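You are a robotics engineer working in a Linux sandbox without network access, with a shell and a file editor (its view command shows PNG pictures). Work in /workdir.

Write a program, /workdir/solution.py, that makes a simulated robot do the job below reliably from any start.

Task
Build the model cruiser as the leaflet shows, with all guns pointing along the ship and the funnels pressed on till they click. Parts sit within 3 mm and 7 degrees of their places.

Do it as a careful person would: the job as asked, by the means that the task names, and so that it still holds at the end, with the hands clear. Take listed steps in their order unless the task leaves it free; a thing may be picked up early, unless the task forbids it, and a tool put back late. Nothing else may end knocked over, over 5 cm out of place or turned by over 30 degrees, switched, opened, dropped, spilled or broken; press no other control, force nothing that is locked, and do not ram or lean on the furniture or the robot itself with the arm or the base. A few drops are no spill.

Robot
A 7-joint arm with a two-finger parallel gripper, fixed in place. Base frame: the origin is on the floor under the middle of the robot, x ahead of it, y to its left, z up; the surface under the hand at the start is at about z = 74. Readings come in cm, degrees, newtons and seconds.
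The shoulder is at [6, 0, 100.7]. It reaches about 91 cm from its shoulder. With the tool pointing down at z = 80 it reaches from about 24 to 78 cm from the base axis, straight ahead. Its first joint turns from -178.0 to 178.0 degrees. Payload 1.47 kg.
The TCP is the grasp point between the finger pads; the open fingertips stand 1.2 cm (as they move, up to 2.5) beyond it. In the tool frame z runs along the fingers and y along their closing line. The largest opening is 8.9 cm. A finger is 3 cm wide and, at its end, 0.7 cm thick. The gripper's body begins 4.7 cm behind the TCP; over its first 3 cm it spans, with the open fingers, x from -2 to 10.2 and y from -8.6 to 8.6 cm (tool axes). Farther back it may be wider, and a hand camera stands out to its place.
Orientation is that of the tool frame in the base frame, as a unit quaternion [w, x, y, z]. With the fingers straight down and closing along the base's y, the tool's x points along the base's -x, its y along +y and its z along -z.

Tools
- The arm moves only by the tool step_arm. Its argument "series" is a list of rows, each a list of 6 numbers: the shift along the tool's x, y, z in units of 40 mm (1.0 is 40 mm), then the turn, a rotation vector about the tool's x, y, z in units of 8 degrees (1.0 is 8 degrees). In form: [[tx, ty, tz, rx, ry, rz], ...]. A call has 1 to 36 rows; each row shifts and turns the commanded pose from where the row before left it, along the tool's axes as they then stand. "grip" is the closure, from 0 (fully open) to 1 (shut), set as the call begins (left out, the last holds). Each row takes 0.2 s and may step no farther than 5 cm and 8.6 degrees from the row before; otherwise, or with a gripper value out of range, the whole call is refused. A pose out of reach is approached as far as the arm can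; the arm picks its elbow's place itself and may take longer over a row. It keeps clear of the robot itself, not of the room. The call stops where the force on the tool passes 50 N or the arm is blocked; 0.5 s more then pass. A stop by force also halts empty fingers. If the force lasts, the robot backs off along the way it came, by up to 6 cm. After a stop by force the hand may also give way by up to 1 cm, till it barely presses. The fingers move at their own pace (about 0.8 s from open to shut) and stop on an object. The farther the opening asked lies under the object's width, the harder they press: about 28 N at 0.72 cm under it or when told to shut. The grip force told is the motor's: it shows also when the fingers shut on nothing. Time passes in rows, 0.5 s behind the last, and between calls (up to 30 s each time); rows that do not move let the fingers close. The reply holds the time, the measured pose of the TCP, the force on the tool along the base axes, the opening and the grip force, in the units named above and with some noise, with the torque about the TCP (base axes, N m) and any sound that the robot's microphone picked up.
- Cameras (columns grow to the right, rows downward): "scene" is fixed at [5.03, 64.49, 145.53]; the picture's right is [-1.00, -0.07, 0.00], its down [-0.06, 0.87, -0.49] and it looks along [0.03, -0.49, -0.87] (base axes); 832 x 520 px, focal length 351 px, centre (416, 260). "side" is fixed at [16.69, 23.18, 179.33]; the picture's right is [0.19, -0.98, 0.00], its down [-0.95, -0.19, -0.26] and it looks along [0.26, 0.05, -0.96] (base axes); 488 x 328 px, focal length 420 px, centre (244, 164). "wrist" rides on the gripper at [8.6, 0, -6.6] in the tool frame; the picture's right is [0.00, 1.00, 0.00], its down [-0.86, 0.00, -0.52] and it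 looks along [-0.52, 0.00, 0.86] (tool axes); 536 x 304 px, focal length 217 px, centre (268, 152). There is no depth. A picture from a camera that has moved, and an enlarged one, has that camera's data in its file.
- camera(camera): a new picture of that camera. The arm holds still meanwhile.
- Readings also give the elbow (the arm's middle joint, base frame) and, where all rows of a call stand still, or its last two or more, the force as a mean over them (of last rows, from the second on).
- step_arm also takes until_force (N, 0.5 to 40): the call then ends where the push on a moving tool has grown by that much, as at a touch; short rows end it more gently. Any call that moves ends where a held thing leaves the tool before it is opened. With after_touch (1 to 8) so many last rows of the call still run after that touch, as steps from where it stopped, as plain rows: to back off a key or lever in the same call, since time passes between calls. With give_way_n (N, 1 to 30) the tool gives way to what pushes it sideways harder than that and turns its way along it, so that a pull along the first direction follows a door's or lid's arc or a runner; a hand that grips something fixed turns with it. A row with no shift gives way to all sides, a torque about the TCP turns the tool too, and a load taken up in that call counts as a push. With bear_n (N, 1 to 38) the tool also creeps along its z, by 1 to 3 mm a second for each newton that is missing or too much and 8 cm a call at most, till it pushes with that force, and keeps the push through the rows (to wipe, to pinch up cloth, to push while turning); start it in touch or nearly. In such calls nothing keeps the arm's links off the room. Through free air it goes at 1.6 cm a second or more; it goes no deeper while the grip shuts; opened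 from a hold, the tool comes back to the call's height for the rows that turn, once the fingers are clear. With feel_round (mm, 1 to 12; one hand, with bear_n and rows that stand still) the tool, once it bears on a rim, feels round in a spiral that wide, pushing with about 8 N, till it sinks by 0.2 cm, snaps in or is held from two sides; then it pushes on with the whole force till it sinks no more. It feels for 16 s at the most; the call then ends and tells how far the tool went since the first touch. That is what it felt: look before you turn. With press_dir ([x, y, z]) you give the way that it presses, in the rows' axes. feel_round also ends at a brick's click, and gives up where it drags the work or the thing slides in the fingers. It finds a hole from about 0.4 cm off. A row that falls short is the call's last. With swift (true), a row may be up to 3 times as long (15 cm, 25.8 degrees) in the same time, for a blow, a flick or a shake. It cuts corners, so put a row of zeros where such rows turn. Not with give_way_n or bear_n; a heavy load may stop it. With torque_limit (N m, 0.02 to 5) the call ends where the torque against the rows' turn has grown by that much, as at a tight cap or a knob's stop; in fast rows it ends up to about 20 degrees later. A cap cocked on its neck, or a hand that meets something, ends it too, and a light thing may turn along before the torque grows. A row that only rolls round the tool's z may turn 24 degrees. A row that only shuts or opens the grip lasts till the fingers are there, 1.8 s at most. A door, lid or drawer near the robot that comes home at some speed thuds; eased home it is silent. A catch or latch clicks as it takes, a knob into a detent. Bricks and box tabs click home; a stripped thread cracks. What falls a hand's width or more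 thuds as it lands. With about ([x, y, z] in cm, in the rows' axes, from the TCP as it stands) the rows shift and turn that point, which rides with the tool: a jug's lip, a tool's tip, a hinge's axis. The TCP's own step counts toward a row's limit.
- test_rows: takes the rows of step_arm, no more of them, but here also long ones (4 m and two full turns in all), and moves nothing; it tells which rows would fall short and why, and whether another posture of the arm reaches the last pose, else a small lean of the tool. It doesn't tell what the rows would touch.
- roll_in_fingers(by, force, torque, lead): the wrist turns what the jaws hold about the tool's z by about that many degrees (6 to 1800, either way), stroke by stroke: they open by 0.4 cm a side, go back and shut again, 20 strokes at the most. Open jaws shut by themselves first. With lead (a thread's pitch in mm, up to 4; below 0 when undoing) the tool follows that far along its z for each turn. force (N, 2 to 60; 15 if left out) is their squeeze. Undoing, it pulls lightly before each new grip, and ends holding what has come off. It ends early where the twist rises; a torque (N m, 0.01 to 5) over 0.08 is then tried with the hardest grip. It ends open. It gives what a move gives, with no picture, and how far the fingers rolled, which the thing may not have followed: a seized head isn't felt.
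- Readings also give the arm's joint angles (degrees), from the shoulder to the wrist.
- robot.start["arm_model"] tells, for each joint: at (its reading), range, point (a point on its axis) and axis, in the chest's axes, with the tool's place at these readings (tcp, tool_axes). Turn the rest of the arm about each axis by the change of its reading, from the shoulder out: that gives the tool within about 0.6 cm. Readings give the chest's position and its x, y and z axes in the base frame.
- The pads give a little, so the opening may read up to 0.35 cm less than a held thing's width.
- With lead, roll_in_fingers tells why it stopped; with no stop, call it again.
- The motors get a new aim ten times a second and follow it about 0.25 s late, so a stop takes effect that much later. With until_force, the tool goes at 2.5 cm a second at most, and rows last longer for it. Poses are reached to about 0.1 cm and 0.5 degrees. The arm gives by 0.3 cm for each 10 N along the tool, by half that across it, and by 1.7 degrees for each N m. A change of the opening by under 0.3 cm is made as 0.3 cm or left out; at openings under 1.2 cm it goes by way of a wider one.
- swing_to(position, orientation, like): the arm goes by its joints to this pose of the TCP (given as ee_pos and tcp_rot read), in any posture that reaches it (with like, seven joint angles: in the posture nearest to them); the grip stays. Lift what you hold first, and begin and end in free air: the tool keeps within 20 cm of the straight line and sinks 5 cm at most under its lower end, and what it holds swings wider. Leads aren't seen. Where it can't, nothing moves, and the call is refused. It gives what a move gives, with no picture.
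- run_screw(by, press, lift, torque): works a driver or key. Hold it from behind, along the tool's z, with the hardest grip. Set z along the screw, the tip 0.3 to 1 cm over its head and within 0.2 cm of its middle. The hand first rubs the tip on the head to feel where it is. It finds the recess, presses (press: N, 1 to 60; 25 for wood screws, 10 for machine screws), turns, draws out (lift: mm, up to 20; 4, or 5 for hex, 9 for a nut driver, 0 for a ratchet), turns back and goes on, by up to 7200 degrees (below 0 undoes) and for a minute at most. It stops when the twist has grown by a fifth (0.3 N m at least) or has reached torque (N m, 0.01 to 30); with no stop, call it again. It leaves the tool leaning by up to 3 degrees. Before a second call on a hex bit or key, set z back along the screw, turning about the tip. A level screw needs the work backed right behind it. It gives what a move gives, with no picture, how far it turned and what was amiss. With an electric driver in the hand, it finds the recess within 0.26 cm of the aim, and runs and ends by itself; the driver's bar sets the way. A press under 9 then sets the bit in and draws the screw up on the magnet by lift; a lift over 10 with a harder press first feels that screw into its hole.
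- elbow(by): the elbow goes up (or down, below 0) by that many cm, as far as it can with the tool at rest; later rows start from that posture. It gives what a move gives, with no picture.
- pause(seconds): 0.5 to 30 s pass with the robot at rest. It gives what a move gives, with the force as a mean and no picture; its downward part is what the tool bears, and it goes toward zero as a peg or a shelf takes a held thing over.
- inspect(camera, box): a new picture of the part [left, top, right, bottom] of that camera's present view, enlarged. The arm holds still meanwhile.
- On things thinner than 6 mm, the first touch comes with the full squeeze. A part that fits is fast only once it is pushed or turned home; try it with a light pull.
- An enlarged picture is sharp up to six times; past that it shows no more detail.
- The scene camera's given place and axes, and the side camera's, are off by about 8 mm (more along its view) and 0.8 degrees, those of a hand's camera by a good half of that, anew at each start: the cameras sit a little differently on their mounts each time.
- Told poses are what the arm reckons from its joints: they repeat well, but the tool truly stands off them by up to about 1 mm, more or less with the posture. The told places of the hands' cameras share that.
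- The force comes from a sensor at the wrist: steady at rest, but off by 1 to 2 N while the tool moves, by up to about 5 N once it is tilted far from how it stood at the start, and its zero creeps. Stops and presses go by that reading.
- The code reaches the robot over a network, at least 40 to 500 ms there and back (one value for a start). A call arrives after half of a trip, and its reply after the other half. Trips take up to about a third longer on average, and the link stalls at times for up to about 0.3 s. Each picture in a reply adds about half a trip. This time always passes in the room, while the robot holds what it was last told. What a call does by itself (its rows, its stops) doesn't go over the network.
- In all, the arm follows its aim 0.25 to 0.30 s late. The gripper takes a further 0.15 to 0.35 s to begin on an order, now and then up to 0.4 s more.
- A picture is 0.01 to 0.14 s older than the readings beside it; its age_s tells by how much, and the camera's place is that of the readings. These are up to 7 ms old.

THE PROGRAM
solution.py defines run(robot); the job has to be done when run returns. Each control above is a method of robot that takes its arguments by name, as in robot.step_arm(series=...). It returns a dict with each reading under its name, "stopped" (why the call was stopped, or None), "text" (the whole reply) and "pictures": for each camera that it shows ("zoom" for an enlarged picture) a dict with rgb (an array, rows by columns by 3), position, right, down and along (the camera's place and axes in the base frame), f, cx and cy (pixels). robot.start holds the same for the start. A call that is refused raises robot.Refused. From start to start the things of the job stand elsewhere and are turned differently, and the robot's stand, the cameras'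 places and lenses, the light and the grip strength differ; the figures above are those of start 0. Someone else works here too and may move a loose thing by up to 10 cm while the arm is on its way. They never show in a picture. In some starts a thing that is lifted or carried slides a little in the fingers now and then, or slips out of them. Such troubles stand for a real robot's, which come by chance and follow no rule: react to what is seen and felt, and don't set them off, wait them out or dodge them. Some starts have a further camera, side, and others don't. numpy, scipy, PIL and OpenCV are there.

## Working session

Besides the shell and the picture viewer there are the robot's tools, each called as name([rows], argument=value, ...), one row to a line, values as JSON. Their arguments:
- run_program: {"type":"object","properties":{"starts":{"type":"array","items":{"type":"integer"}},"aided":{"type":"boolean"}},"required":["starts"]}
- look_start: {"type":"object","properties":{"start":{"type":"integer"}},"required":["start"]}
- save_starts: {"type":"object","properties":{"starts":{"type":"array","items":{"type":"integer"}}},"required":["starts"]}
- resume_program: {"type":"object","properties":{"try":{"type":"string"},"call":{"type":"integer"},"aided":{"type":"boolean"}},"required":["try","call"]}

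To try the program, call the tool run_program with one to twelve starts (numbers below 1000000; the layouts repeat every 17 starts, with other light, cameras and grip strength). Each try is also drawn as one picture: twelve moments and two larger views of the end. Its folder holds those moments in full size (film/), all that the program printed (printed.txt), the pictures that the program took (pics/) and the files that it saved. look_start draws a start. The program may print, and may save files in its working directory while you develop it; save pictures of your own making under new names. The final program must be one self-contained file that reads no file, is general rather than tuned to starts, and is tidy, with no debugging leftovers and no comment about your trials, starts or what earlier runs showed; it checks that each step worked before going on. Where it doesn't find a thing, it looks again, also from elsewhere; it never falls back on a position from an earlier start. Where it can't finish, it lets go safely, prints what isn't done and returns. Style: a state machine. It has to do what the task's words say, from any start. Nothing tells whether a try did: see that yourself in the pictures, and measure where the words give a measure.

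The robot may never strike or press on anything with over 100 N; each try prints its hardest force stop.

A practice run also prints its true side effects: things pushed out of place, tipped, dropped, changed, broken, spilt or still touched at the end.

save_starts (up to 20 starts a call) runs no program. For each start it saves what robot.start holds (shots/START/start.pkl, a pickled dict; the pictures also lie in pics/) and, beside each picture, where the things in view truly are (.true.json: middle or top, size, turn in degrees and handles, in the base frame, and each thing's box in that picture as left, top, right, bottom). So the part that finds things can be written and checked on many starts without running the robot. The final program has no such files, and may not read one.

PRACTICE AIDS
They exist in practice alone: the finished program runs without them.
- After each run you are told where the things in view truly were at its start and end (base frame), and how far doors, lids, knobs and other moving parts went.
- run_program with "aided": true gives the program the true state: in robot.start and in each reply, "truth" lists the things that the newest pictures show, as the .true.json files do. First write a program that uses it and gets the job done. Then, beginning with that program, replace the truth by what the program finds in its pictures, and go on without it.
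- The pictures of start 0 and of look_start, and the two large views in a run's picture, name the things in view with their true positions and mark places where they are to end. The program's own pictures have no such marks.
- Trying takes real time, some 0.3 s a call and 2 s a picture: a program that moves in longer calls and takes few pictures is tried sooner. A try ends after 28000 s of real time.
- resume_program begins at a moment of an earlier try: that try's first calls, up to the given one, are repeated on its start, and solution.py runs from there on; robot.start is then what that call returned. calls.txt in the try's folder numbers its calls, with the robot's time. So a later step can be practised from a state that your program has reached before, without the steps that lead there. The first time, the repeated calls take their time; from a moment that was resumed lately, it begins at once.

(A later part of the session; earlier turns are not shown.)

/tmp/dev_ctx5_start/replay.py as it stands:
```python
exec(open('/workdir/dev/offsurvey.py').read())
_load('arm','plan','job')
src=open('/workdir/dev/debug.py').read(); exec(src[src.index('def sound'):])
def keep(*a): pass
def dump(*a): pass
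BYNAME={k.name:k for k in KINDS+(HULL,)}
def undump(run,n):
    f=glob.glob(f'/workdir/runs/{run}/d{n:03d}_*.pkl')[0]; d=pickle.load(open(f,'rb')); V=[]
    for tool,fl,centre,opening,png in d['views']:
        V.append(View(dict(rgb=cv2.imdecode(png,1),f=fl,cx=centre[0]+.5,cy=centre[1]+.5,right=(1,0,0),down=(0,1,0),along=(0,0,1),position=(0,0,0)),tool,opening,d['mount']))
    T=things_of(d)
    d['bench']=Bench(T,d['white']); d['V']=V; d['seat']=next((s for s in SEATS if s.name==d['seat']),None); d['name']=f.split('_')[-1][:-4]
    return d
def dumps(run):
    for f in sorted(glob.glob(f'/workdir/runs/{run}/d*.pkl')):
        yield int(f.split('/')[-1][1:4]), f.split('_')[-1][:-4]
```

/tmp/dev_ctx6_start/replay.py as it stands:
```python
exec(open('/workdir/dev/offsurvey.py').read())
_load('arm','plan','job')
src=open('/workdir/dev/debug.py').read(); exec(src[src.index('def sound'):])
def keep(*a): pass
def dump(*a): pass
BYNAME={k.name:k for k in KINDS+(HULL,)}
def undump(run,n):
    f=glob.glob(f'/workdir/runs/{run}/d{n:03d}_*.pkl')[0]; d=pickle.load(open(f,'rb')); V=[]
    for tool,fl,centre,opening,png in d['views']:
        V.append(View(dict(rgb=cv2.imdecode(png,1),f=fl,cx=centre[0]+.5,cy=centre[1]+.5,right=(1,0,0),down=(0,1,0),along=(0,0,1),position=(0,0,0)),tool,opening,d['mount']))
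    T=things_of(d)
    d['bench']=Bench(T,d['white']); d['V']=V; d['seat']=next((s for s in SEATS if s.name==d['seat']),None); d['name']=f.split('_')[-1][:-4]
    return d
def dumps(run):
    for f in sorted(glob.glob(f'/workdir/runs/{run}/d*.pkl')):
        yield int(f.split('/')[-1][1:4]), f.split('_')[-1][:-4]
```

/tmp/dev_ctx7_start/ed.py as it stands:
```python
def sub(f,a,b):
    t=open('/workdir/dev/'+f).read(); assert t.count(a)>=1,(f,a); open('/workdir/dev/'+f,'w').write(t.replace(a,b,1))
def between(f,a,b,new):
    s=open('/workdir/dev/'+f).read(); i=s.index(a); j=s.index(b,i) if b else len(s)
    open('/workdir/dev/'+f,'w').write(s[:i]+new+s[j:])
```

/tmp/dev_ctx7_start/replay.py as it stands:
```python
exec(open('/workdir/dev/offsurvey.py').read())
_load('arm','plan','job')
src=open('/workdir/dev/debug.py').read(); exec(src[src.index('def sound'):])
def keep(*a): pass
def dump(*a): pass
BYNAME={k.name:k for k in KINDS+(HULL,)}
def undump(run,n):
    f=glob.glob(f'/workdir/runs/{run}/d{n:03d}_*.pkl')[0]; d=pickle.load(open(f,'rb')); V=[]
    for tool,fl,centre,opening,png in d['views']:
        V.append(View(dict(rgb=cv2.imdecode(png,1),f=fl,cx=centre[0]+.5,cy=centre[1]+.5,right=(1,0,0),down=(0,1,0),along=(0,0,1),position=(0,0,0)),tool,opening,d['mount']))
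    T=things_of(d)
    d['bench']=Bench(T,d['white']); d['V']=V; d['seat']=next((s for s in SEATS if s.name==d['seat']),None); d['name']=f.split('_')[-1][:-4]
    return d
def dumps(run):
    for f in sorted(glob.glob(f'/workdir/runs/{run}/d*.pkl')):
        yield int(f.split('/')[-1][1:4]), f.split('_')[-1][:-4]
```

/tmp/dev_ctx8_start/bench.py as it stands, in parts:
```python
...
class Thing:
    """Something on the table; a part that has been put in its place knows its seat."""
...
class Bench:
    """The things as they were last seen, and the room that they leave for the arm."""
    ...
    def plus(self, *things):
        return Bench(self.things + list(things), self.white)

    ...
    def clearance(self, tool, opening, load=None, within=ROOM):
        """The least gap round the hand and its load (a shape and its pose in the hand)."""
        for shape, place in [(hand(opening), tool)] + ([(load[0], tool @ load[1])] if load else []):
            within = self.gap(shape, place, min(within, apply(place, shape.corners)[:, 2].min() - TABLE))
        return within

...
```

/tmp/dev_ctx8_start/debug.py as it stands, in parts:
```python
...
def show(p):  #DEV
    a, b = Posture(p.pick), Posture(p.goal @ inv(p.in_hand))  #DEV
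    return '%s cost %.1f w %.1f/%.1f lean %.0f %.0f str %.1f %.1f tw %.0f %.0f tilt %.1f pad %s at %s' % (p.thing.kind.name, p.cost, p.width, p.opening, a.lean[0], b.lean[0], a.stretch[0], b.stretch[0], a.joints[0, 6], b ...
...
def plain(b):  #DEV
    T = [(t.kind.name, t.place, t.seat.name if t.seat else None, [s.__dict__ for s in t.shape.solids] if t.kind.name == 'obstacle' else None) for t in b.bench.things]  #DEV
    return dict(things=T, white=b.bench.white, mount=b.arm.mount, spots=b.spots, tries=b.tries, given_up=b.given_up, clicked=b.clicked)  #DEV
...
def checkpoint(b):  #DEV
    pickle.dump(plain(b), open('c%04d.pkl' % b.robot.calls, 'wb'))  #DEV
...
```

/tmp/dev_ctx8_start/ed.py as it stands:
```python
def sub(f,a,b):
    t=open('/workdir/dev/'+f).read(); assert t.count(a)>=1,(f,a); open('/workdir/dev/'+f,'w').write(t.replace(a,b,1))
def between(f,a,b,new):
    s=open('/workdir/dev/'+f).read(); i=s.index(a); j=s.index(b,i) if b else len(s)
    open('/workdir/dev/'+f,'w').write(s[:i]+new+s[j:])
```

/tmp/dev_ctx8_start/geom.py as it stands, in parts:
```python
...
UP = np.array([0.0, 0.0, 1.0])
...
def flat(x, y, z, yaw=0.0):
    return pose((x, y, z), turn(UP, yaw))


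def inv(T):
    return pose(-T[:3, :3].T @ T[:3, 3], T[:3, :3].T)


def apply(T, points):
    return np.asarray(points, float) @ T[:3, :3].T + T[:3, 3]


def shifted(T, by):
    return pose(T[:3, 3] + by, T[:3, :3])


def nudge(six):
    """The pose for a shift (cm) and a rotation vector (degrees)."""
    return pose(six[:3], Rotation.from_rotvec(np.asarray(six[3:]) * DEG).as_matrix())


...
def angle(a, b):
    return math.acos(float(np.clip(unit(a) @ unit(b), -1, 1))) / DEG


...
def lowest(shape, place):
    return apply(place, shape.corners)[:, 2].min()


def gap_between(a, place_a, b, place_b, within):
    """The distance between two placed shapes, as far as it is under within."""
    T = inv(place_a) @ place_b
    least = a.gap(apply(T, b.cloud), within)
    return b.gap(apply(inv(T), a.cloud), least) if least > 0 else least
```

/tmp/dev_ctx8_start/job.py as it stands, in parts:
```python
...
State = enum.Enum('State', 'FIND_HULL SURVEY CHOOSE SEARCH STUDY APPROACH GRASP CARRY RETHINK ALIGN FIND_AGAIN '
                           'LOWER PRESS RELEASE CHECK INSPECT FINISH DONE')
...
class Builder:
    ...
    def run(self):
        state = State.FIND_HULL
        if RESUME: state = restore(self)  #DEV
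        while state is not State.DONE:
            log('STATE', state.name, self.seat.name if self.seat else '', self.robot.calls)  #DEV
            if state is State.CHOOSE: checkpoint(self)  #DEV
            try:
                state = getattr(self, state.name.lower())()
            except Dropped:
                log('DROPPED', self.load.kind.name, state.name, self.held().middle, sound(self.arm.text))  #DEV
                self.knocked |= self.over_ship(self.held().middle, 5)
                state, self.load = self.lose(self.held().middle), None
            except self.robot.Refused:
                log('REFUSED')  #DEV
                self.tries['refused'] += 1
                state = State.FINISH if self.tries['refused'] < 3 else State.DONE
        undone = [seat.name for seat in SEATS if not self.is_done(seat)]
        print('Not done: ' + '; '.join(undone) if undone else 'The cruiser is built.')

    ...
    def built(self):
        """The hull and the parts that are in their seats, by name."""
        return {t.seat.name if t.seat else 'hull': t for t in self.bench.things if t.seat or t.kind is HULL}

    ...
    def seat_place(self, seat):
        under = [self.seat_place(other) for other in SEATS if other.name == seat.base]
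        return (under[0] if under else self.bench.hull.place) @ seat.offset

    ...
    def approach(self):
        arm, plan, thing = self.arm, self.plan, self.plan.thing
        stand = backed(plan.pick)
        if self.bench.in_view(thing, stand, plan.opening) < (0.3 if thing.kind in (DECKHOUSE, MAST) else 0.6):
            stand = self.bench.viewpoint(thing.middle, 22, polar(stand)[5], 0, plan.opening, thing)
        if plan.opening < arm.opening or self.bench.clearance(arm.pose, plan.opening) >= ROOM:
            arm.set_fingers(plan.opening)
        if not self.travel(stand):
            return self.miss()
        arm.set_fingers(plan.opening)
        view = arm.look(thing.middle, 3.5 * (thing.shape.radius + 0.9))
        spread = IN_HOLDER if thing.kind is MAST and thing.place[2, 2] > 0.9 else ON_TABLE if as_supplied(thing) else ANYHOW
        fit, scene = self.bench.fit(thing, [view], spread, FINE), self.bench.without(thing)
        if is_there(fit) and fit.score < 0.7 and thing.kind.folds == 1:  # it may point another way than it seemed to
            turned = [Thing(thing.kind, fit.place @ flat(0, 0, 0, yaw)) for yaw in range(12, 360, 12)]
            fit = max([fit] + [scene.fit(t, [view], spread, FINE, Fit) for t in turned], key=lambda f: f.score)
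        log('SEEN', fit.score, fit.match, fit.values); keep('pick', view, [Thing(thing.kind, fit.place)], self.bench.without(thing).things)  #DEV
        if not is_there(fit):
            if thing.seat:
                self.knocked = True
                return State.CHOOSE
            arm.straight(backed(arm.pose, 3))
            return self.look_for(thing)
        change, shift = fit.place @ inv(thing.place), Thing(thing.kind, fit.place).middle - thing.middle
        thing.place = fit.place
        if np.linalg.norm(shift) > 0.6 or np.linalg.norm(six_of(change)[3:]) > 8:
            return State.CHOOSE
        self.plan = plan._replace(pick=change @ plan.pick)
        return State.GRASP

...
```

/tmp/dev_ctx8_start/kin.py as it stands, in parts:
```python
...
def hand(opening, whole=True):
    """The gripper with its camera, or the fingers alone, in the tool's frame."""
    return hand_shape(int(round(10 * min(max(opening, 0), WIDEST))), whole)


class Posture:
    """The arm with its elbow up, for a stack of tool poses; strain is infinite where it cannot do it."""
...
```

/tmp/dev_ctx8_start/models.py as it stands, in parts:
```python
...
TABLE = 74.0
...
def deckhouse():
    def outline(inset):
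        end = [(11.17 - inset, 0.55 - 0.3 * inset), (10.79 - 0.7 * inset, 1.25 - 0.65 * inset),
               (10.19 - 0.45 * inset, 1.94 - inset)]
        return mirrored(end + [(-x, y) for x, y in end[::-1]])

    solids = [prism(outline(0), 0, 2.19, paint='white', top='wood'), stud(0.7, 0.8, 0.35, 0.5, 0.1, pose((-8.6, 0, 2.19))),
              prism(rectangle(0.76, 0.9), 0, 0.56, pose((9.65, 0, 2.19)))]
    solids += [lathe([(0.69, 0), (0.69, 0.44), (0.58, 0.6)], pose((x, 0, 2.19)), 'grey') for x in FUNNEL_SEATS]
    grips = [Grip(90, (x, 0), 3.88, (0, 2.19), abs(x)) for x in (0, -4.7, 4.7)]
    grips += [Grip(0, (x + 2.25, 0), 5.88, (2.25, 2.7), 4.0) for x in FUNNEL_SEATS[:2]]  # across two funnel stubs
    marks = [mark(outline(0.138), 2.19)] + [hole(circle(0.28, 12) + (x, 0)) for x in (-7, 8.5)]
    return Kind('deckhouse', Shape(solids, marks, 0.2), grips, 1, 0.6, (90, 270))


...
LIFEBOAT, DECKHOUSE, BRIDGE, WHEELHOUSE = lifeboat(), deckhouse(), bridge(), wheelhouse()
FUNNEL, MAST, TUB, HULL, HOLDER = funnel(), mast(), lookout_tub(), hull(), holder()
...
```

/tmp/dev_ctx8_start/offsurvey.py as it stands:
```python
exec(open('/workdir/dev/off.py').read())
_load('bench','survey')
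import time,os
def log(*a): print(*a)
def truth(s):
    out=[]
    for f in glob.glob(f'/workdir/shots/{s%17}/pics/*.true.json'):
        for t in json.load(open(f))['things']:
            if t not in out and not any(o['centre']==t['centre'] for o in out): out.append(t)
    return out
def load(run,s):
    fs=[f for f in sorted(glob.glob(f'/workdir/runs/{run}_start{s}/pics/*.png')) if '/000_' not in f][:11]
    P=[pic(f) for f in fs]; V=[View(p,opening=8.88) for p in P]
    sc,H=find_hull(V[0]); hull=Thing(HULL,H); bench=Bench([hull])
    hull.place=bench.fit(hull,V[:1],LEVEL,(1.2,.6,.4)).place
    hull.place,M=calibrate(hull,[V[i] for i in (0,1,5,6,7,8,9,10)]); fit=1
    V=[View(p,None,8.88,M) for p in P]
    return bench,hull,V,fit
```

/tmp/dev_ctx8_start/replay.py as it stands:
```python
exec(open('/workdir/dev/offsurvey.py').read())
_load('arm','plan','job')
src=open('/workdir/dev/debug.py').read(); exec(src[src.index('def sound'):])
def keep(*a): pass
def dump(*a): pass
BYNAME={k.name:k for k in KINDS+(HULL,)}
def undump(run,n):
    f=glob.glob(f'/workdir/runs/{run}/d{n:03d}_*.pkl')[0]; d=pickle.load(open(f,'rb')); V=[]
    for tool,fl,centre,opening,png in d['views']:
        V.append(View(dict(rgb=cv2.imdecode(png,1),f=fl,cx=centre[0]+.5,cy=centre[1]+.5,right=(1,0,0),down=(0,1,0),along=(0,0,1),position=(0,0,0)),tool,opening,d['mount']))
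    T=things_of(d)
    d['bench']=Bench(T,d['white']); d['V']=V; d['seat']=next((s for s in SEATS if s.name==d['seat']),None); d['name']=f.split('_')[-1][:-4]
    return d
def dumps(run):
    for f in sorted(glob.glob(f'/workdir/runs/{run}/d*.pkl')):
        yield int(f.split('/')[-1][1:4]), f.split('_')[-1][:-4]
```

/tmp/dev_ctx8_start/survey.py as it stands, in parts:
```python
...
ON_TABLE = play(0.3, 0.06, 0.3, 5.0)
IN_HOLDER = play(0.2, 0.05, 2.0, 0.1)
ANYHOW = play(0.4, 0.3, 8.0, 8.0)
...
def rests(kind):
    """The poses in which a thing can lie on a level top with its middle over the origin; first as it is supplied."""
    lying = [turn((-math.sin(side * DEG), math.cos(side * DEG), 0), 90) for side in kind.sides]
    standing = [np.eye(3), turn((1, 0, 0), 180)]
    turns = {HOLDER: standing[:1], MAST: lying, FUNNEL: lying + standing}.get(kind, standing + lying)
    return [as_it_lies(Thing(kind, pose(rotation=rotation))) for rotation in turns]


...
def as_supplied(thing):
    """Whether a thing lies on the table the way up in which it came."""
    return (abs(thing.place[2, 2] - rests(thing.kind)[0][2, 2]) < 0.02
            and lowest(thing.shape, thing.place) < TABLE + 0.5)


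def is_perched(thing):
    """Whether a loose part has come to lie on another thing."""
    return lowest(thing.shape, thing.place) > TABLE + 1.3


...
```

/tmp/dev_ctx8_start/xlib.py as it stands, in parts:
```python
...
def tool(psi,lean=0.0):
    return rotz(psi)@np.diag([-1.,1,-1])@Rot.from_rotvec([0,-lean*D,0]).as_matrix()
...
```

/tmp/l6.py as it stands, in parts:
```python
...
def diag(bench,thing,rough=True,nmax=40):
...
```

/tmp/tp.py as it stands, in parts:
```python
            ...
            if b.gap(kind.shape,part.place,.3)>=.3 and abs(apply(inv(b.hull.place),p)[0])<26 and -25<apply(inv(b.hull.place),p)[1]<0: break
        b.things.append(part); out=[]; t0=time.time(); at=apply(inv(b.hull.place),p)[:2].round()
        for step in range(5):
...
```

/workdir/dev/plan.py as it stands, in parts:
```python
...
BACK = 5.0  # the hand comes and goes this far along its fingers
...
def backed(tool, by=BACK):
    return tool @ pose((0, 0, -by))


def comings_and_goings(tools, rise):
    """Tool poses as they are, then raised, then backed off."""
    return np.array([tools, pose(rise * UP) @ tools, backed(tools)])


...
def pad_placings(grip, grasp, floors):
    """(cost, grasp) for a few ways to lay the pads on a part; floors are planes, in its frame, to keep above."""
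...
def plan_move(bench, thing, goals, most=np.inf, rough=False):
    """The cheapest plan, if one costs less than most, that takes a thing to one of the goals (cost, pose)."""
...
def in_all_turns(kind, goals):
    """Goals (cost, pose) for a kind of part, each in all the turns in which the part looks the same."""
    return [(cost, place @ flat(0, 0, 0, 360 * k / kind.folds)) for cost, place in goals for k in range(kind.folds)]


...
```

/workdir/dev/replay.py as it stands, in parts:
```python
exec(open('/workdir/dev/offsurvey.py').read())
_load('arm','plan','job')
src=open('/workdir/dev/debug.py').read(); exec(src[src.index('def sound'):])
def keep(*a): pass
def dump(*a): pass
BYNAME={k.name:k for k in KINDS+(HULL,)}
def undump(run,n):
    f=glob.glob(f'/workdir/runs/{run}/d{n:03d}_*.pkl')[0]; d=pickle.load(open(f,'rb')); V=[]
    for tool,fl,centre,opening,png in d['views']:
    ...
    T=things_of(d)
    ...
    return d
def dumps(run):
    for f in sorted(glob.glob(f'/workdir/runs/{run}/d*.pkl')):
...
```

```bash
cd /workdir; python3 - <<'E'
exec(open('dev/ed.py').read())
between('survey.py','''    return (abs(thing.place[2, 2] - rests''','''

def is_perched''','''    return abs(thing.place[2, 2] - (thing.kind is not FUNNEL)) < 0.02 and lowest(thing.shape, thing.place) < TABLE + 0.7
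''')
sub('survey.py','''"""Whether a thing lies on the table the way up in which it came."""''','''"""Whether a thing is on the table the way up in which it came: a funnel lying, all else standing."""''')
sub('job.py','''spread = IN_HOLDER if thing.kind is MAST and thing.place[2, 2] > 0.9 else ON_TABLE if as_supplied(thing) else ANYHOW''',
'''spread = ANYHOW if not as_supplied(thing) else IN_HOLDER if thing.kind is MAST else ON_TABLE''')
E
grep -n "as_supplied" dev/*.py | cut -c1-170; dev/b; timeout 400 python3 /tmp/tp.py 2 "mast,lookout tub,lifeboat" 3 & timeout 400 python3 /tmp/tp.py 3 "twin turret,deckhouse,small turret" 1; wait
```

```text
dev/job.py:140:        return self.lose(thing.middle, tumbled or not as_supplied(thing))
dev/job.py:146:        return self.lose(self.plan.thing.middle, tumbled=not as_supplied(self.plan.thing))
dev/job.py:318:        for part in sorted(parts, key=as_supplied, reverse=True) if not plan or plan.cost > 11 else ():
dev/job.py:468:        spread = ANYHOW if not as_supplied(thing) else IN_HOLDER if thing.kind is MAST else ON_TABLE
dev/plan.py:213:    falls = (0,) if as_supplied(thing) else (0, 0.5, 1.0)  # leaning fingers may have to let go of a low part early
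dev/plan.py:216:        for limit in (most,) if as_supplied(thing) else (most, np.inf, np.inf):
dev/plan.py:224:        if best and (best.cost < 18 or not as_supplied(thing)):
dev/survey.py:122:def as_supplied(thing):
2288 ../solution.py
twin turret 1 tilt 180 [ -2. -24.] 16s  w3.0 52/38->90 c17 |  w3.0 30/60->0 c8 |  w3.0 15/15->0 c2
twin turret 2 tilt 90 [ -6. -22.] 3s  w3.0 37/52->0 c9 |  w3.0 15/15->0 c2
mast 0 tilt 90 [  0. -10.] 20s NONE
twin turret 3 tilt 90 [ 20. -12.] 4s  w7.1 0/0->90 c21 |  w7.1 30/60->0 c13 |  w3.0 8/7->0 c1
twin turret 4 tilt 90 [ 14. -24.] 3s  w7.1 30/60->0 c23 |  w3.0 8/7->0 c1
mast 0 tilt 90 [ 12. -20.] 30s lookout tub  w2.1 0/0->0 c0 |  w0.7 0/0->90 c3 |  w0.7 0/0->90 c3 |  w0.7 0/0->90 c3 |  w0.7 0/0->90 c3
mast 0 tilt 90 [  2. -16.] 27s  w0.7 0/0->90 c3 |  w0.7 0/0->90 c3 |  w0.7 0/0->90 c3 |  w0.7 0/0->90 c3 |  w0.7 0/0->90 c3
lookout tub 1 tilt 180 [-14. -22.] 10s  w2.1 60/30->90 c20 |  w2.1 45/45->0 c6
lookout tub 1 tilt 180 [-16. -20.] 11s  w2.1 60/30->90 c20 |  w2.1 45/45->0 c6
lookout tub 1 tilt 180 [-10. -20.] 11s  w2.1 60/30->90 c20 |  w2.1 45/45->0 c6
lookout tub 2 tilt 90 [-16. -12.] 4s  w2.1 0/0->90 c8 |  w2.1 37/52->0 c6
lookout tub 2 tilt 90 [ 18. -12.] 0s  w2.1 33/60->0 c9
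lookout tub 2 tilt 90 [ -4. -16.] 0s  w2.1 45/45->0 c6
lifeboat 1 tilt 180 [ -4. -20.] 15s  w1.6 0/0->180 c42 |  w5.3 60/30->90 c37 |  w5.3 60/30->0 c19 |  w1.6 0/0->0 c0
deckhouse 1 tilt 180 [  0. -24.] 109s  w3.9 0/0->180 c5 | funnel  w2.4 0/0->90 c2 |  w3.9 0/0->180 c5 | bridge  w3.5 0/0->0 c1 |  w3.9 0/0->180 c5
lifeboat 1 tilt 180 [-24. -12.] 7s  w5.3 30/60->90 c38 |  w5.3 60/30->0 c19 |  w1.6 0/0->0 c0
lifeboat 1 tilt 180 [-26. -16.] 7s  w5.3 30/60->90 c38 |  w5.3 60/30->0 c19 |  w1.6 0/0->0 c0
lifeboat 2 tilt 90 [-20. -16.] 2s  w5.3 37/52->0 c23 |  w1.6 0/0->0 c0
deckhouse 2 tilt 90 [ 20. -10.] 16s R w2.9 10/10->90 c21 | R w7.2 0/0->90 c20 | R w7.2 0/0->90 c20 | R w7.2 0/0->90 c20 | R w7.2 0/0->90 c20
lifeboat 2 tilt 90 [-22. -14.] 7s  w5.3 0/0->90 c24 |  w5.3 60/30->0 c19 |  w1.6 0/0->0 c0
lifeboat 2 tilt 90 [-26. -14.] 2s  w5.3 52/37->0 c20 |  w1.6 0/0->0 c0
deckhouse 3 tilt 90 [-22. -10.] 15s R w7.0 2/2->90 c20 | R w7.2 0/0->90 c20 | R w7.2 0/0->90 c20 | R w7.2 0/0->90 c20 | R w7.2 0/0->90 c20
small turret 1 tilt 180 [ -4. -20.] 10s  w1.9 30/60->90 c30 |  w1.9 52/38->0 c14 |  w1.9 0/0->0 c1
small turret 2 tilt 90 [  6. -10.] 14s R w2.4 2/2->90 c3 |  w1.9 8/8->90 c17 |  w1.9 60/30->0 c14 |  w1.9 0/0->0 c1
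small turret 3 tilt 90 [-24. -16.] 2s bridge  w3.5 0/0->0 c1 |  w4.3 52/37->0 c19 |  w1.9 0/0->0 c1
small turret 4 tilt 90 [-26. -12.] 8s  w4.3 0/0->90 c25 |  w4.3 60/30->0 c18 |  w1.9 0/0->0 c1
```

```bash
cd /workdir; cat > /tmp/tm.py <<'E'
src=open('/tmp/tp.py').read()
import sys
sys.argv=['x','2','mast','1']
exec(src[:src.index('        b.things.append(part)')])
b.things.append(part)
goals=in_all_turns(kind,[(0.0,B.seat_place(seat))])
print(B.seat_place(seat)[:3,3])
_t=tightness
cnt=collections.Counter()
def tightness(bench,part,tool,width,opening,rise):
    whole, load = bench.plus(part), (part.shape, inv(tool) @ part.place)
    why=('arm' if not np.isfinite(Posture(comings_and_goings(tool, rise)).strain).all() else
      'whole' if any(whole.clearance(backed(tool, by), opening, None, 0.08) < 0.08 for by in (0, 1.5, 3, BACK)) else
      'bench' if any(bench.clearance(shifted(tool, up * UP), width, None, 0.08) < 0.08 for up in (0, rise / 2)) else
      'load' if bench.clearance(shifted(tool, rise * UP), width, load, 0.2) < 0.2 else 'ok')
    cnt[(part.place[2,3]>78,round(angle(tool[:3,2],-UP)),why)]+=1
    return _t(bench,part,tool,width,opening,rise)
for yaw in range(0,360,60):
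    t=Thing(kind,flat(50,-10,TABLE,yaw)@rests(kind)[0])
    p=plan_move(Bench(B.built().values()),t,goals); print(yaw,p and show(p))
print(sorted(cnt.items()))
E
python3 /tmp/tm.py
```

```text
[38.453 61.618 80.963]
0 None
60 None
120 None
180 None
240 None
300 None
[((np.False_, 30, 'whole'), 27), ((np.False_, 38, 'whole'), 27), ((np.False_, 45, 'whole'), 21), ((np.False_, 52, 'whole'), 12), ((np.False_, 60, 'whole'), 12)]
```

```bash
cd /workdir; python3 - <<'E'
exec(open('dev/ed.py').read())
sub('bench.py','''min(within, apply(place, shape.corners)[:, 2].min() - TABLE))''','''min(within, lowest(shape, place) - TABLE + 0.1))''')
sub('bench.py','''"""The least gap round the hand and its load (a shape and its pose in the hand)."""''','''"""The least gap round the hand and its load (a shape and its pose in the hand); it may graze the table."""''')
E
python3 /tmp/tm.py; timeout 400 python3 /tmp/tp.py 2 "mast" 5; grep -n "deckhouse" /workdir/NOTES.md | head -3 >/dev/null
```

```text
[38.453 61.618 80.963]
0 mast cost 17.5 w 0.7/2.4 lean 30 60 str 51.2 61.5 tw -7 117 tilt 0.0 pad [-4.5  0.   5.6] at [ 50.    -10.     74.345]
60 mast cost 17.5 w 0.7/2.4 lean 30 60 str 43.8 61.5 tw -38 117 tilt 0.0 pad [-4.5  0.   5.6] at [ 50.    -10.     74.345]
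120 mast cost 18.8 w 0.7/2.4 lean 30 60 str 34.1 61.5 tw 122 -63 tilt 0.0 pad [4.5 0.  5.6] at [ 50.    -10.     74.345]
180 None
240 mast cost 17.5 w 0.7/2.4 lean 30 60 str 37.4 61.5 tw -129 -63 tilt 0.0 pad [4.5 0.  5.6] at [ 50.    -10.     74.345]
300 mast cost 17.5 w 0.7/2.4 lean 30 60 str 48.0 61.5 tw 26 117 tilt 0.0 pad [-4.5  0.   5.6] at [ 50.    -10.     74.345]
[((np.False_, 30, 'ok'), 14), ((np.False_, 38, 'ok'), 34), ((np.False_, 45, 'ok'), 3), ((np.False_, 45, 'whole'), 12), ((np.False_, 52, 'ok'), 3), ((np.False_, 52, 'whole'), 6), ((np.False_, 60, 'ok'), 3), ((np.False_, 60, 'whole'), 6), ((np.True_, 52, 'ok'), 10), ((np.True_, 52, 'whole'), 8), ((np.True_, 53, 'ok'), 10), ((np.True_, 60, 'ok'), 5), ((np.True_, 60, 'whole'), 14)]
mast 0 tilt 90 [  0. -10.] 12s  w0.7 23/23->90 c38 |  w0.7 30/60->0 c17
mast 0 tilt 90 [ 12. -20.] 5s  w0.7 30/60->0 c17
mast 0 tilt 90 [  2. -16.] 9s  w0.7 0/0->90 c20 |  w0.7 30/60->0 c17
mast 0 tilt 90 [-14. -22.] 6s  w0.7 0/0->90 c20 |  w0.7 30/60->0 c17
mast 0 tilt 90 [-16. -20.] 5s  w0.7 30/60->0 c17
```

```bash
cd /workdir; cat > /tmp/tm2.py <<'E'
exec(open('/workdir/dev/replay.py').read())
K=DECKHOUSE
rest=rests(K)[2]; place=flat(50,0,TABLE)@rest
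print(place.round(2))
for span in ((2.25,2.7),(2.3,2.8),(2.4,2.95)):
 for grip in K.grips[3:4]:
  grip=grip._replace(span=span)
  for flip in (90,):
    level = grip.frame @ flat(*grip.middle, np.mean(grip.span), grip.heading + flip) @ np.diag([-1.0, 1, -1, 1])
    if abs((place@level)[2,1])<.1 and flip>0:
        for pitch in np.arange(-180,180,7.5):
            g=level@nudge((0,0,0,0,pitch,0))
            if (place@g)[2,2]<-.45 and angle(g[:3,2],-UP)<70:
                P=pad_placings(grip,g,[place[2]-(0,0,0,TABLE),(0,0,1,0)])
                print(span,pitch,'lean %.0f'%angle((place@g)[:3,2],-UP),'at seat %.0f'%angle(g[:3,2],-UP),[(round(float(c),1),round(float(gap_between(hand(grip.width+.35),l,K.shape,np.eye(4),.3)),2)) for c,l in P])
E
python3 /tmp/tm2.py
```

```text
[[ 1.   -0.    0.   50.  ]
 [-0.    0.    1.   -1.4 ]
 [-0.   -1.    0.   75.94]
 [ 0.    0.    0.    1.  ]]
(2.25, 2.7) -67.5 lean 23 at seat 68 [(0.0, -0.25), (0.1, -0.25), (0.1, -0.09), (0.3, -0.39), (0.3, -0.35), (0.6, -0.02)]
(2.25, 2.7) -60.0 lean 30 at seat 60 [(0.0, -0.25), (0.1, -0.71), (0.1, -0.25), (0.3, -0.36), (0.3, -0.35), (0.6, -0.02), (8.6, -0.35)]
(2.25, 2.7) -52.5 lean 38 at seat 53 [(0.0, -0.09), (0.1, -0.64), (0.1, -0.25), (0.3, -0.32), (0.3, -0.25), (0.9, -0.35), (1.2, -0.0)]
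(2.25, 2.7) -45.0 lean 45 at seat 45 [(0.0, -0.87), (0.1, -0.59), (0.1, -0.25), (0.3, -0.25), (0.6, -0.35), (0.7, -0.27)]
(2.25, 2.7) -37.5 lean 52 at seat 38 [(0.0, -0.73), (0.1, -0.19), (0.1, -0.49), (0.3, -0.25), (0.6, -0.34)]
(2.25, 2.7) -30.0 lean 60 at seat 30 [(0.0, -0.58), (0.1, -0.08), (0.3, -0.25), (0.6, -0.25), (0.6, -0.38)]
(2.3, 2.8) -67.5 lean 23 at seat 68 [(0.0, -0.25), (0.1, -0.02), (0.1, -0.25), (0.3, -0.32), (0.3, -0.35), (0.6, 0.05)]
(2.3, 2.8) -60.0 lean 30 at seat 60 [(0.0, -0.22), (0.1, -0.63), (0.1, -0.25), (0.3, -0.29), (0.3, -0.35), (0.6, 0.06), (1.7, -0.35)]
(2.3, 2.8) -52.5 lean 38 at seat 53 [(0.0, -0.03), (0.1, -0.59), (0.1, -0.25), (0.3, -0.25), (0.3, -0.25), (0.7, -0.35), (1.2, 0.07)]
(2.3, 2.8) -45.0 lean 45 at seat 45 [(0.0, -0.79), (0.1, -0.51), (0.1, -0.25), (0.3, -0.25), (0.6, -0.35), (0.7, -0.19)]
(2.3, 2.8) -37.5 lean 52 at seat 38 [(0.0, -0.66), (0.1, -0.14), (0.1, -0.41), (0.3, -0.25), (0.6, -0.29), (8.9, -0.13)]
(2.3, 2.8) -30.0 lean 60 at seat 30 [(0.0, -0.5), (0.1, -0.04), (0.3, -0.25), (0.6, -0.26), (0.6, -0.25)]
(2.4, 2.95) -67.5 lean 23 at seat 68 [(0.0, -0.25), (0.1, -0.56), (0.1, -0.25), (0.3, -0.19), (0.3, -0.35), (0.6, 0.16), (1.8, -0.35)]
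(2.4, 2.95) -60.0 lean 30 at seat 60 [(0.0, -0.11), (0.1, -0.51), (0.1, -0.25), (0.3, -0.16), (0.3, -0.26), (0.6, 0.16), (0.8, -0.35)]
(2.4, 2.95) -52.5 lean 38 at seat 53 [(0.0, -0.79), (0.1, -0.47), (0.1, -0.25), (0.3, -0.15), (0.3, -0.25), (0.6, -0.35), (1.3, 0.16)]
(2.4, 2.95) -45.0 lean 45 at seat 45 [(0.0, -0.67), (0.1, -0.39), (0.1, -0.19), (0.3, -0.25), (0.6, -0.34), (0.8, -0.07)]
(2.4, 2.95) -37.5 lean 52 at seat 38 [(0.0, -0.53), (0.1, -0.07), (0.1, -0.29), (0.3, -0.25), (0.6, -0.25), (8.9, -0.01)]
(2.4, 2.95) -30.0 lean 60 at seat 30 [(0.0, -0.42), (0.1, -0.49), (0.3, -0.25), (0.6, -0.25), (0.6, -0.18)]
```

```bash
cd /workdir; sed -i 's/5.88, (2.25, 2.7), 4.0)/5.88, (2.35, 2.9), 4.0)/' dev/models.py; python3 - <<'E'
exec(open('dev/ed.py').read())
sub('job.py','''            if state is State.CHOOSE: checkpoint(self)  #DEV
''','''            if state is State.CHOOSE: checkpoint(self)  #DEV
            if state is State.CHOOSE and time.process_time() > 1500: state = State.FINISH  #DEV
''')
E
dev/b; timeout 300 python3 /tmp/tp.py 5 "deckhouse" 1 2>&1 | tail -3
```

```text
2289 ../solution.py
deckhouse 1 tilt 180 [  6. -22.] 92s  w3.9 0/0->180 c5 | funnel  w2.4 0/0->90 c2 | funnel  w2.4 0/0->90 c2 |  w3.9 0/0->180 c5 |  w3.9 0/0->180 c5
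deckhouse 2 tilt 90 [  2. -18.] 4s  w5.9 37/52->0 c18 |  w5.9 0/0->0 c4
deckhouse 3 tilt 90 [  0. -12.] 4s  w5.9 37/52->0 c20 |  w5.9 0/0->0 c4
```

run_program(starts=[59,60,61,64])

```text
start 59: the program crashed; ended at 116 s after 56 calls; force stops 0; side effects: none; picture: runs/029_start59/film.png
truly, at the start (base frame, cm): cruiser hull middle [55.8, 3.3, 78.3], turned -90.0 degrees; small turret middle [57.4, 32.6, 74.7], turned -79.0 degrees; small turret middle [28.3, 0.8, 74.7], turned -10.0 degrees; small turret middle [36.2, -11.4, 74.7], turned -175.0 degrees; small turret middle [65.9, -14.8, 74.7], turned 155.0 degrees; twin turret middle [66.1, 4.0, 74.8], turned -102.0 degrees; lifeboat middle [30.8, 31.1, 74.7], turned 51.0 degrees; twin turret middle [36.4, -4.8, 74.8], turned -24.0 degrees; lifeboat middle [38.4, -17.7, 74.7], turned -55.0 degrees; deckhouse middle [45.9, -2.8, 75.4], turned -93.0 degrees; bridge middle [41.3, 26.5, 75.0], turned 42.0 degrees; wheelhouse middle [29.4, 8.0, 74.9], turned -138.0 degrees; mast middle [37.5, -27.1, 80.5], turned -65.0 degrees; lookout tub middle [46.1, 16.1, 74.6], turned 105.0 degrees; mast middle [41.8, -25.0, 80.5], turned -65.0 degrees; lookout tub middle [33.8, 23.4, 74.6], turned -125.0 degrees
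truly, at the end (base frame, cm): cruiser hull middle [55.8, 3.3, 78.3], turned -90.0 degrees; small turret middle [57.4, 32.6, 74.7], turned -79.0 degrees; small turret middle [28.3, 0.8, 74.7], turned -10.0 degrees; small turret middle [36.2, -11.4, 74.7], turned -175.0 degrees; small turret middle [65.9, -14.8, 74.7], turned 155.0 degrees; twin turret middle [66.1, 4.0, 74.8], turned -102.0 degrees; lifeboat middle [30.8, 31.1, 74.7], turned 51.0 degrees; twin turret middle [36.4, -4.8, 74.8], turned -24.0 degrees; lifeboat middle [38.4, -17.7, 74.7], turned -55.0 degrees; deckhouse middle [45.9, -2.8, 75.4], turned -93.0 degrees; bridge middle [41.3, 26.5, 75.0], turned 42.0 degrees; wheelhouse middle [29.4, 8.0, 74.9], turned -138.0 degrees; mast middle [37.5, -27.1, 80.5], turned -65.0 degrees; lookout tub middle [46.1, 16.1, 74.6], turned 105.0 degrees; mast middle [41.8, -25.0, 80.5], turned -65.0 degrees; lookout tub middle [33.8, 23.4, 74.6], turned -125.0 degrees
Traceback (most recent call last):
  File "solution.py", line 2289, in run
    Builder(robot).run()
    ~~~~~~~~~~~~~~~~~~^^
  File "solution.py", line 1664, in run
    state = getattr(self, state.name.lower())()
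  File "solution.py", line 1996, in search
    dump('search', self, views)  #DEV
    ~~~~^^^^^^^^^^^^^^^^^^^^^^^
  File "solution.py", line 32, in dump
    pickle.dump(dict(plain(b), pose=b.arm.pose, truth=b.robot.truths[-len(views):], load=b.load and dict(b.load.__dict__, thing=None, kind=b.load.kind.name), seat=b.seat.name if b.seat else None,  #DEV
    ~~~~~~~~~~~^^^^^^^^^^^^^^^^^^^^^^^^^^^^^^^^^^^^^^^^^^^^^^^^^^^^^^^^^^^^^^^^^^^^^^^^^^^^^^^^^^^^^^^^^^^^^^^^^^^^^^^^^^^^^^^^^^^^^^^^^^^^^^^^^^^^^^^^^^^^^^^^^^^^^^^^^^^^^^^^^^^^^^^^^^^^^^^^^^^^^^^^^^
_pickle.PicklingError: Can't pickle <class '<run_path>.Patch'>: import of module '<run_path>' failed

start 60: the program crashed; ended at 112 s after 57 calls; force stops 0; side effects: none; picture: runs/029_start60/film.png
truly, at the start (base frame, cm): cruiser hull middle [44.2, 48.8, 78.3], turned -45.0 degrees; small turret middle [37.6, 67.4, 74.7], turned -44.0 degrees; small turret middle [14.4, 56.0, 74.7], turned 27.0 degrees; small turret middle [29.5, 32.5, 74.7], turned 133.0 degrees; small turret middle [28.8, 39.6, 74.7], turned -48.0 degrees; twin turret middle [6.8, 50.5, 74.8], turned 4.0 degrees; lifeboat middle [20.5, 51.7, 74.7], turned 98.0 degrees; twin turret middle [52.1, 11.5, 74.8], turned -140.0 degrees; lifeboat middle [68.2, 41.2, 74.7], turned -12.0 degrees; deckhouse middle [36.9, 41.8, 75.4], turned -47.0 degrees; bridge middle [14.9, 47.6, 75.0], turned -145.0 degrees; wheelhouse middle [41.8, 21.3, 74.9], turned 5.0 degrees; mast middle [58.1, 17.4, 80.5], turned -67.0 degrees; lookout tub middle [36.1, 23.3, 74.6], turned 92.0 degrees; mast middle [62.5, 19.3, 80.5], turned -67.0 degrees; lookout tub middle [23.8, 68.8, 74.6], turned 108.0 degrees
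truly, at the end (base frame, cm): cruiser hull middle [44.2, 48.8, 78.3], turned -45.0 degrees; small turret middle [37.6, 67.4, 74.7], turned -44.0 degrees; small turret middle [14.4, 56.0, 74.7], turned 27.0 degrees; small turret middle [29.5, 32.5, 74.7], turned 133.0 degrees; small turret middle [28.8, 39.6, 74.7], turned -48.0 degrees; twin turret middle [6.8, 50.5, 74.8], turned 4.0 degrees; lifeboat middle [20.5, 51.7, 74.7], turned 98.0 degrees; twin turret middle [52.1, 11.5, 74.8], turned -140.0 degrees; lifeboat middle [68.2, 41.2, 74.7], turned -12.0 degrees; deckhouse middle [36.9, 41.8, 75.4], turned -47.0 degrees; bridge middle [14.9, 47.6, 75.0], turned -145.0 degrees; wheelhouse middle [41.8, 21.3, 74.9], turned 5.0 degrees; mast middle [58.1, 17.4, 80.5], turned -67.0 degrees; lookout tub middle [36.1, 23.3, 74.6], turned 92.0 degrees; mast middle [62.5, 19.3, 80.5], turned -67.0 degrees; lookout tub middle [23.8, 68.8, 74.6], turned 108.0 degrees
Traceback (most recent call last):
  File "solution.py", line 2289, in run
    Builder(robot).run()
    ~~~~~~~~~~~~~~~~~~^^
  File "solution.py", line 1664, in run
    state = getattr(self, state.name.lower())()
  File "solution.py", line 1996, in search
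    dump('search', self, views)  #DEV
    ~~~~^^^^^^^^^^^^^^^^^^^^^^^
  File "solution.py", line 32, in dump
    pickle.dump(dict(plain(b), pose=b.arm.pose, truth=b.robot.truths[-len(views):], load=b.load and dict(b.load.__dict__, thing=None, kind=b.load.kind.name), seat=b.seat.name if b.seat else None,  #DEV
    ~~~~~~~~~~~^^^^^^^^^^^^^^^^^^^^^^^^^^^^^^^^^^^^^^^^^^^^^^^^^^^^^^^^^^^^^^^^^^^^^^^^^^^^^^^^^^^^^^^^^^^^^^^^^^^^^^^^^^^^^^^^^^^^^^^^^^^^^^^^^^^^^^^^^^^^^^^^^^^^^^^^^^^^^^^^^^^^^^^^^^^^^^^^^^^^^^^^^^
_pickle.PicklingError: Can't pickle <class '<run_path>.Patch'>: import of module '<run_path>' failed

start 61: the program crashed; ended at 121 s after 54 calls; force stops 0; side effects: none; picture: runs/029_start61/film.png
truly, at the start (base frame, cm): cruiser hull middle [49.6, 50.6, 78.3], turned -46.0 degrees; small turret middle [30.3, 56.4, 74.7], turned 111.0 degrees; small turret middle [19.1, 50.2, 74.7], turned -27.0 degrees; small turret middle [81.3, 29.8, 74.7], turned 41.0 degrees; small turret middle [55.1, 16.2, 74.7], turned 74.0 degrees; twin turret middle [22.6, 42.1, 74.8], turned -46.0 degrees; lifeboat middle [44.0, 43.4, 74.7], turned -54.0 degrees; twin turret middle [58.1, 24.1, 74.8], turned 147.0 degrees; lifeboat middle [51.3, 21.7, 74.7], turned 46.0 degrees; deckhouse middle [42.9, 37.8, 75.4], turned -45.0 degrees; bridge middle [16.4, 58.6, 75.0], turned -69.0 degrees; wheelhouse middle [42.9, 29.3, 74.9], turned -154.0 degrees; mast middle [66.1, 16.3, 80.5], turned -22.0 degrees; lookout tub middle [49.0, 13.2, 74.6], turned 3.0 degrees; mast middle [67.9, 20.7, 80.5], turned -22.0 degrees; lookout tub middle [53.2, 60.7, 74.6], turned 127.0 degrees
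truly, at the end (base frame, cm): cruiser hull middle [49.6, 50.6, 78.3], turned -46.0 degrees; small turret middle [30.3, 56.4, 74.7], turned 111.0 degrees; small turret middle [19.1, 50.2, 74.7], turned -27.0 degrees; small turret middle [81.3, 29.8, 74.7], turned 41.0 degrees; small turret middle [55.1, 16.2, 74.7], turned 74.0 degrees; twin turret middle [22.6, 42.1, 74.8], turned -46.0 degrees; lifeboat middle [44.0, 43.4, 74.7], turned -54.0 degrees; twin turret middle [58.1, 24.1, 74.8], turned 147.0 degrees; lifeboat middle [51.3, 21.7, 74.7], turned 46.0 degrees; deckhouse middle [42.9, 37.8, 75.4], turned -45.0 degrees; bridge middle [16.4, 58.6, 75.0], turned -69.0 degrees; wheelhouse middle [42.9, 29.3, 74.9], turned -154.0 degrees; mast middle [66.1, 16.3, 80.5], turned -22.0 degrees; lookout tub middle [49.0, 13.2, 74.6], turned 3.0 degrees; mast middle [67.9, 20.7, 80.5], turned -22.0 degrees; lookout tub middle [53.2, 60.7, 74.6], turned 127.0 degrees
Traceback (most recent call last):
  File "solution.py", line 2289, in run
    Builder(robot).run()
    ~~~~~~~~~~~~~~~~~~^^
  File "solution.py", line 1664, in run
    state = getattr(self, state.name.lower())()
  File "solution.py", line 1996, in search
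    dump('search', self, views)  #DEV
    ~~~~^^^^^^^^^^^^^^^^^^^^^^^
  File "solution.py", line 32, in dump
    pickle.dump(dict(plain(b), pose=b.arm.pose, truth=b.robot.truths[-len(views):], load=b.load and dict(b.load.__dict__, thing=None, kind=b.load.kind.name), seat=b.seat.name if b.seat else None,  #DEV
    ~~~~~~~~~~~^^^^^^^^^^^^^^^^^^^^^^^^^^^^^^^^^^^^^^^^^^^^^^^^^^^^^^^^^^^^^^^^^^^^^^^^^^^^^^^^^^^^^^^^^^^^^^^^^^^^^^^^^^^^^^^^^^^^^^^^^^^^^^^^^^^^^^^^^^^^^^^^^^^^^^^^^^^^^^^^^^^^^^^^^^^^^^^^^^^^^^^^^^
_pickle.PicklingError: Can't pickle <class '<run_path>.Patch'>: import of module '<run_path>' failed

start 64: the program crashed; ended at 120 s after 57 calls; force stops 0; side effects: none; picture: runs/029_start64/film.png
truly, at the start (base frame, cm): cruiser hull middle [44.2, 48.8, 78.3], turned -45.0 degrees; small turret middle [7.4, 48.9, 74.7], turned -161.0 degrees; small turret middle [19.9, 57.0, 74.7], turned 44.0 degrees; small turret middle [31.2, 36.7, 74.7], turned -90.0 degrees; small turret middle [70.6, 27.9, 74.7], turned -167.0 degrees; twin turret middle [14.7, 46.9, 74.8], turned -132.0 degrees; lifeboat middle [41.5, 64.6, 74.7], turned 172.0 degrees; twin turret middle [53.0, 24.7, 74.8], turned -75.0 degrees; lifeboat middle [33.0, 30.6, 74.7], turned -148.0 degrees; deckhouse middle [34.7, 43.5, 75.4], turned -49.0 degrees; bridge middle [29.8, 76.2, 75.0], turned -151.0 degrees; wheelhouse middle [24.9, 71.6, 74.9], turned 140.0 degrees; mast middle [59.2, 16.6, 80.5], turned -38.0 degrees; lookout tub middle [65.0, 41.1, 74.6], turned 173.0 degrees; mast middle [62.2, 20.4, 80.5], turned -38.0 degrees; lookout tub middle [18.8, 62.6, 74.6], turned -141.0 degrees
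truly, at the end (base frame, cm): cruiser hull middle [44.2, 48.8, 78.3], turned -45.0 degrees; small turret middle [7.4, 48.9, 74.7], turned -161.0 degrees; small turret middle [19.9, 57.0, 74.7], turned 44.0 degrees; small turret middle [31.2, 36.7, 74.7], turned -90.0 degrees; small turret middle [70.6, 27.9, 74.7], turned -167.0 degrees; twin turret middle [14.7, 46.9, 74.8], turned -132.0 degrees; lifeboat middle [41.5, 64.6, 74.7], turned 172.0 degrees; twin turret middle [53.0, 24.7, 74.8], turned -75.0 degrees; lifeboat middle [33.0, 30.6, 74.7], turned -148.0 degrees; deckhouse middle [34.7, 43.5, 75.4], turned -49.0 degrees; bridge middle [29.8, 76.2, 75.0], turned -151.0 degrees; wheelhouse middle [24.9, 71.6, 74.9], turned 140.0 degrees; mast middle [59.2, 16.6, 80.5], turned -38.0 degrees; lookout tub middle [65.0, 41.1, 74.6], turned 173.0 degrees; mast middle [62.2, 20.4, 80.5], turned -38.0 degrees; lookout tub middle [18.8, 62.6, 74.6], turned -141.0 degrees
Traceback (most recent call last):
  File "solution.py", line 2289, in run
    Builder(robot).run()
    ~~~~~~~~~~~~~~~~~~^^
  File "solution.py", line 1664, in run
    state = getattr(self, state.name.lower())()
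  File "solution.py", line 1996, in search
    dump('search', self, views)  #DEV
    ~~~~^^^^^^^^^^^^^^^^^^^^^^^
  File "solution.py", line 32, in dump
    pickle.dump(dict(plain(b), pose=b.arm.pose, truth=b.robot.truths[-len(views):], load=b.load and dict(b.load.__dict__, thing=None, kind=b.load.kind.name), seat=b.seat.name if b.seat else None,  #DEV
    ~~~~~~~~~~~^^^^^^^^^^^^^^^^^^^^^^^^^^^^^^^^^^^^^^^^^^^^^^^^^^^^^^^^^^^^^^^^^^^^^^^^^^^^^^^^^^^^^^^^^^^^^^^^^^^^^^^^^^^^^^^^^^^^^^^^^^^^^^^^^^^^^^^^^^^^^^^^^^^^^^^^^^^^^^^^^^^^^^^^^^^^^^^^^^^^^^^^^^
_pickle.PicklingError: Can't pickle <class '<run_path>.Patch'>: import of module '<run_path>' failed
```

```bash
cd /workdir; sed -i 's/\[s.__dict__ for s in t.shape.solids\]/[dict(s.__dict__, patches=[]) for s in t.shape.solids]/' dev/debug.py; for s in 59 60 61 64; do echo == $s; grep -v '   \. ' runs/029_start$s/log.txt | grep -A1 cand | grep -v '^--' | awk '{ if ($2=="found") printf " *"; else printf "\n%s", $0}' | cut -c1-110 | awk '$4+0>0.35 || $5+0>0.35 || /\*/' | awk '{print}' | tail -n +1 | head -60 > /tmp/o$s.txt; grep -c '\*' /tmp/o$s.txt; done; cat /tmp/o59.txt
```

```text
== 59
18
== 60
16
== 61
16
== 64
16
   9.8   cand deckhouse 0.712 0.745 10.848 [45.83 -2.73 75.42] [-0. -0.  1.] *
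   9.8   cand deckhouse 0.526 0.578 6.004 [45.73 -4.71 75.38] [0. 0. 1.]
   9.8   cand mast holder 0.785 0.799 5.087 [ 39.58 -26.02  75.26] [0. 0. 1.] *
   9.8   cand deckhouse 0.434 0.492 3.469 [46.05  1.77 75.41] [-0. -0.  1.]
   9.8   cand deckhouse 0.43 0.528 3.402 [45.95 -0.25 75.42] [-0.    0.01  1.  ]
   9.8   cand mast holder 0.477 0.495 2.842 [45.55 -9.16 75.43] [-0.01 -0.    1.  ]
   9.8   cand mast holder 0.456 0.474 2.508 [45.62 -7.49 75.44] [0. 0. 1.]
   9.8   cand mast holder 0.386 0.411 1.445 [46.17  4.36 75.44] [ 0. -0.  1.]
   9.9   cand mast 0.413 0.661 0.303 [ 41.76 -24.99  80.51] [0.02 0.01 1.  ]
   9.9   cand mast 0.447 0.737 0.38 [ 37.42 -27.02  80.51] [-0.01  0.01  1.  ] *
  17.2   cand bridge 0.723 0.754 4.127 [41.25 26.51 75.07] [0. 0. 1.] *
  17.2   cand funnel 0.761 0.829 3.581 [36.06  5.58 75.29] [-1.  0.  0.] *
  17.2   cand funnel 0.773 0.86 3.557 [64.01 19.26 75.17] [-1.  0.  0.] *
  17.2   cand twin turret 0.695 0.727 3.497 [36.37 -4.75 74.9 ] [0. 0. 1.] *
  17.2   cand twin turret 0.683 0.73 3.404 [66.09  4.   74.92] [0. 0. 1.] *
  17.2   cand lookout tub 0.762 0.801 3.272 [46.12 16.1  74.67] [-0. -0.  1.] *
  17.2   cand wheelhouse 0.818 0.917 3.222 [29.43  7.98 74.92] [0. 0. 1.] *
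  17.2   cand funnel 0.728 0.817 3.16 [ 27.18 -15.53  75.25] [-1.  0. -0.] *
  17.2   cand lifeboat 0.762 0.914 3.148 [ 38.37 -17.71  74.73] [-0.  0.  1.] *
  17.2   cand small turret 0.715 0.748 3.067 [28.26  0.79 74.88] [ 0. -0.  1.] *
  17.2   cand small turret 0.748 0.787 2.75 [ 65.83 -14.76  74.88] [-0.  0.  1.] *
  17.2   cand small turret 0.757 0.805 2.744 [ 36.11 -11.38  74.83] [-0.  0.  1.] *
  17.2   cand lookout tub 0.843 0.893 2.678 [33.75 23.38 74.68] [0. 0. 1.] *
  17.2   cand lifeboat 0.744 0.774 2.301 [30.83 31.04 74.75] [ 0. -0.  1.] *
  17.2   cand funnel 0.516 0.682 1.657 [36.74  6.36 75.28] [-1. -0. -0.]
  17.2   cand small turret 0.686 0.716 1.598 [57.42 32.66 74.81] [-0.  0.  1.] *
  17.2   cand lookout tub 0.568 0.657 1.334 [ 35.04 -11.5   74.64] [-0. -0.  1.]
  17.2   cand twin turret 0.442 0.466 1.322 [65.69  0.72 74.94] [ 0. -0.  1.]
  17.2   cand small turret 0.489 0.568 1.145 [34.04 22.31 74.81] [0. 0. 1.]
  17.2   cand small turret 0.473 0.503 1.051 [ 64.51 -15.41  74.83] [ 0. -0.  1.]
  17.2   cand funnel 0.438 0.6 1.047 [63.6  20.22 75.16] [-1. -0. -0.]
  17.2   cand small turret 0.457 0.484 0.964 [ 64.54 -13.39  74.83] [ 0. -0.  1.]
  17.2   cand lookout tub 0.477 0.557 0.886 [ 64.91 -14.35  74.65] [-0. -0.  1.]
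  17.2   cand funnel 0.404 0.521 0.771 [ 27.44 -16.49  75.24] [-1. -0. -0.]
  17.2   cand lookout tub 0.501 0.626 0.699 [57.6  31.72 74.61] [0. 0. 1.]
  17.2   cand wheelhouse 0.331 0.413 0.213 [38.54 -5.75 74.84] [ 0. -0.  1.]
  17.2   cand wheelhouse 0.272 0.354 -0.171 [33.48 23.19 74.82] [-0. -0.  1.]
  17.2   cand lifeboat 0.263 0.606 -0.263 [65.08 22.02 74.76] [-0.  0.  1.]
  17.2   cand lifeboat 0.244 0.555 -0.361 [ 42.41 -27.95  74.75] [-0.  0.  1.]
  17.2   cand lifeboat 0.234 0.544 -0.464 [ 29.45 -16.23  74.76] [-0.  0.  1.]
  17.2   cand wheelhouse 0.238 0.351 -0.54 [45.82 16.24 74.79] [-0. -0.  1.]
  17.3 STATE SEARCH  36
```

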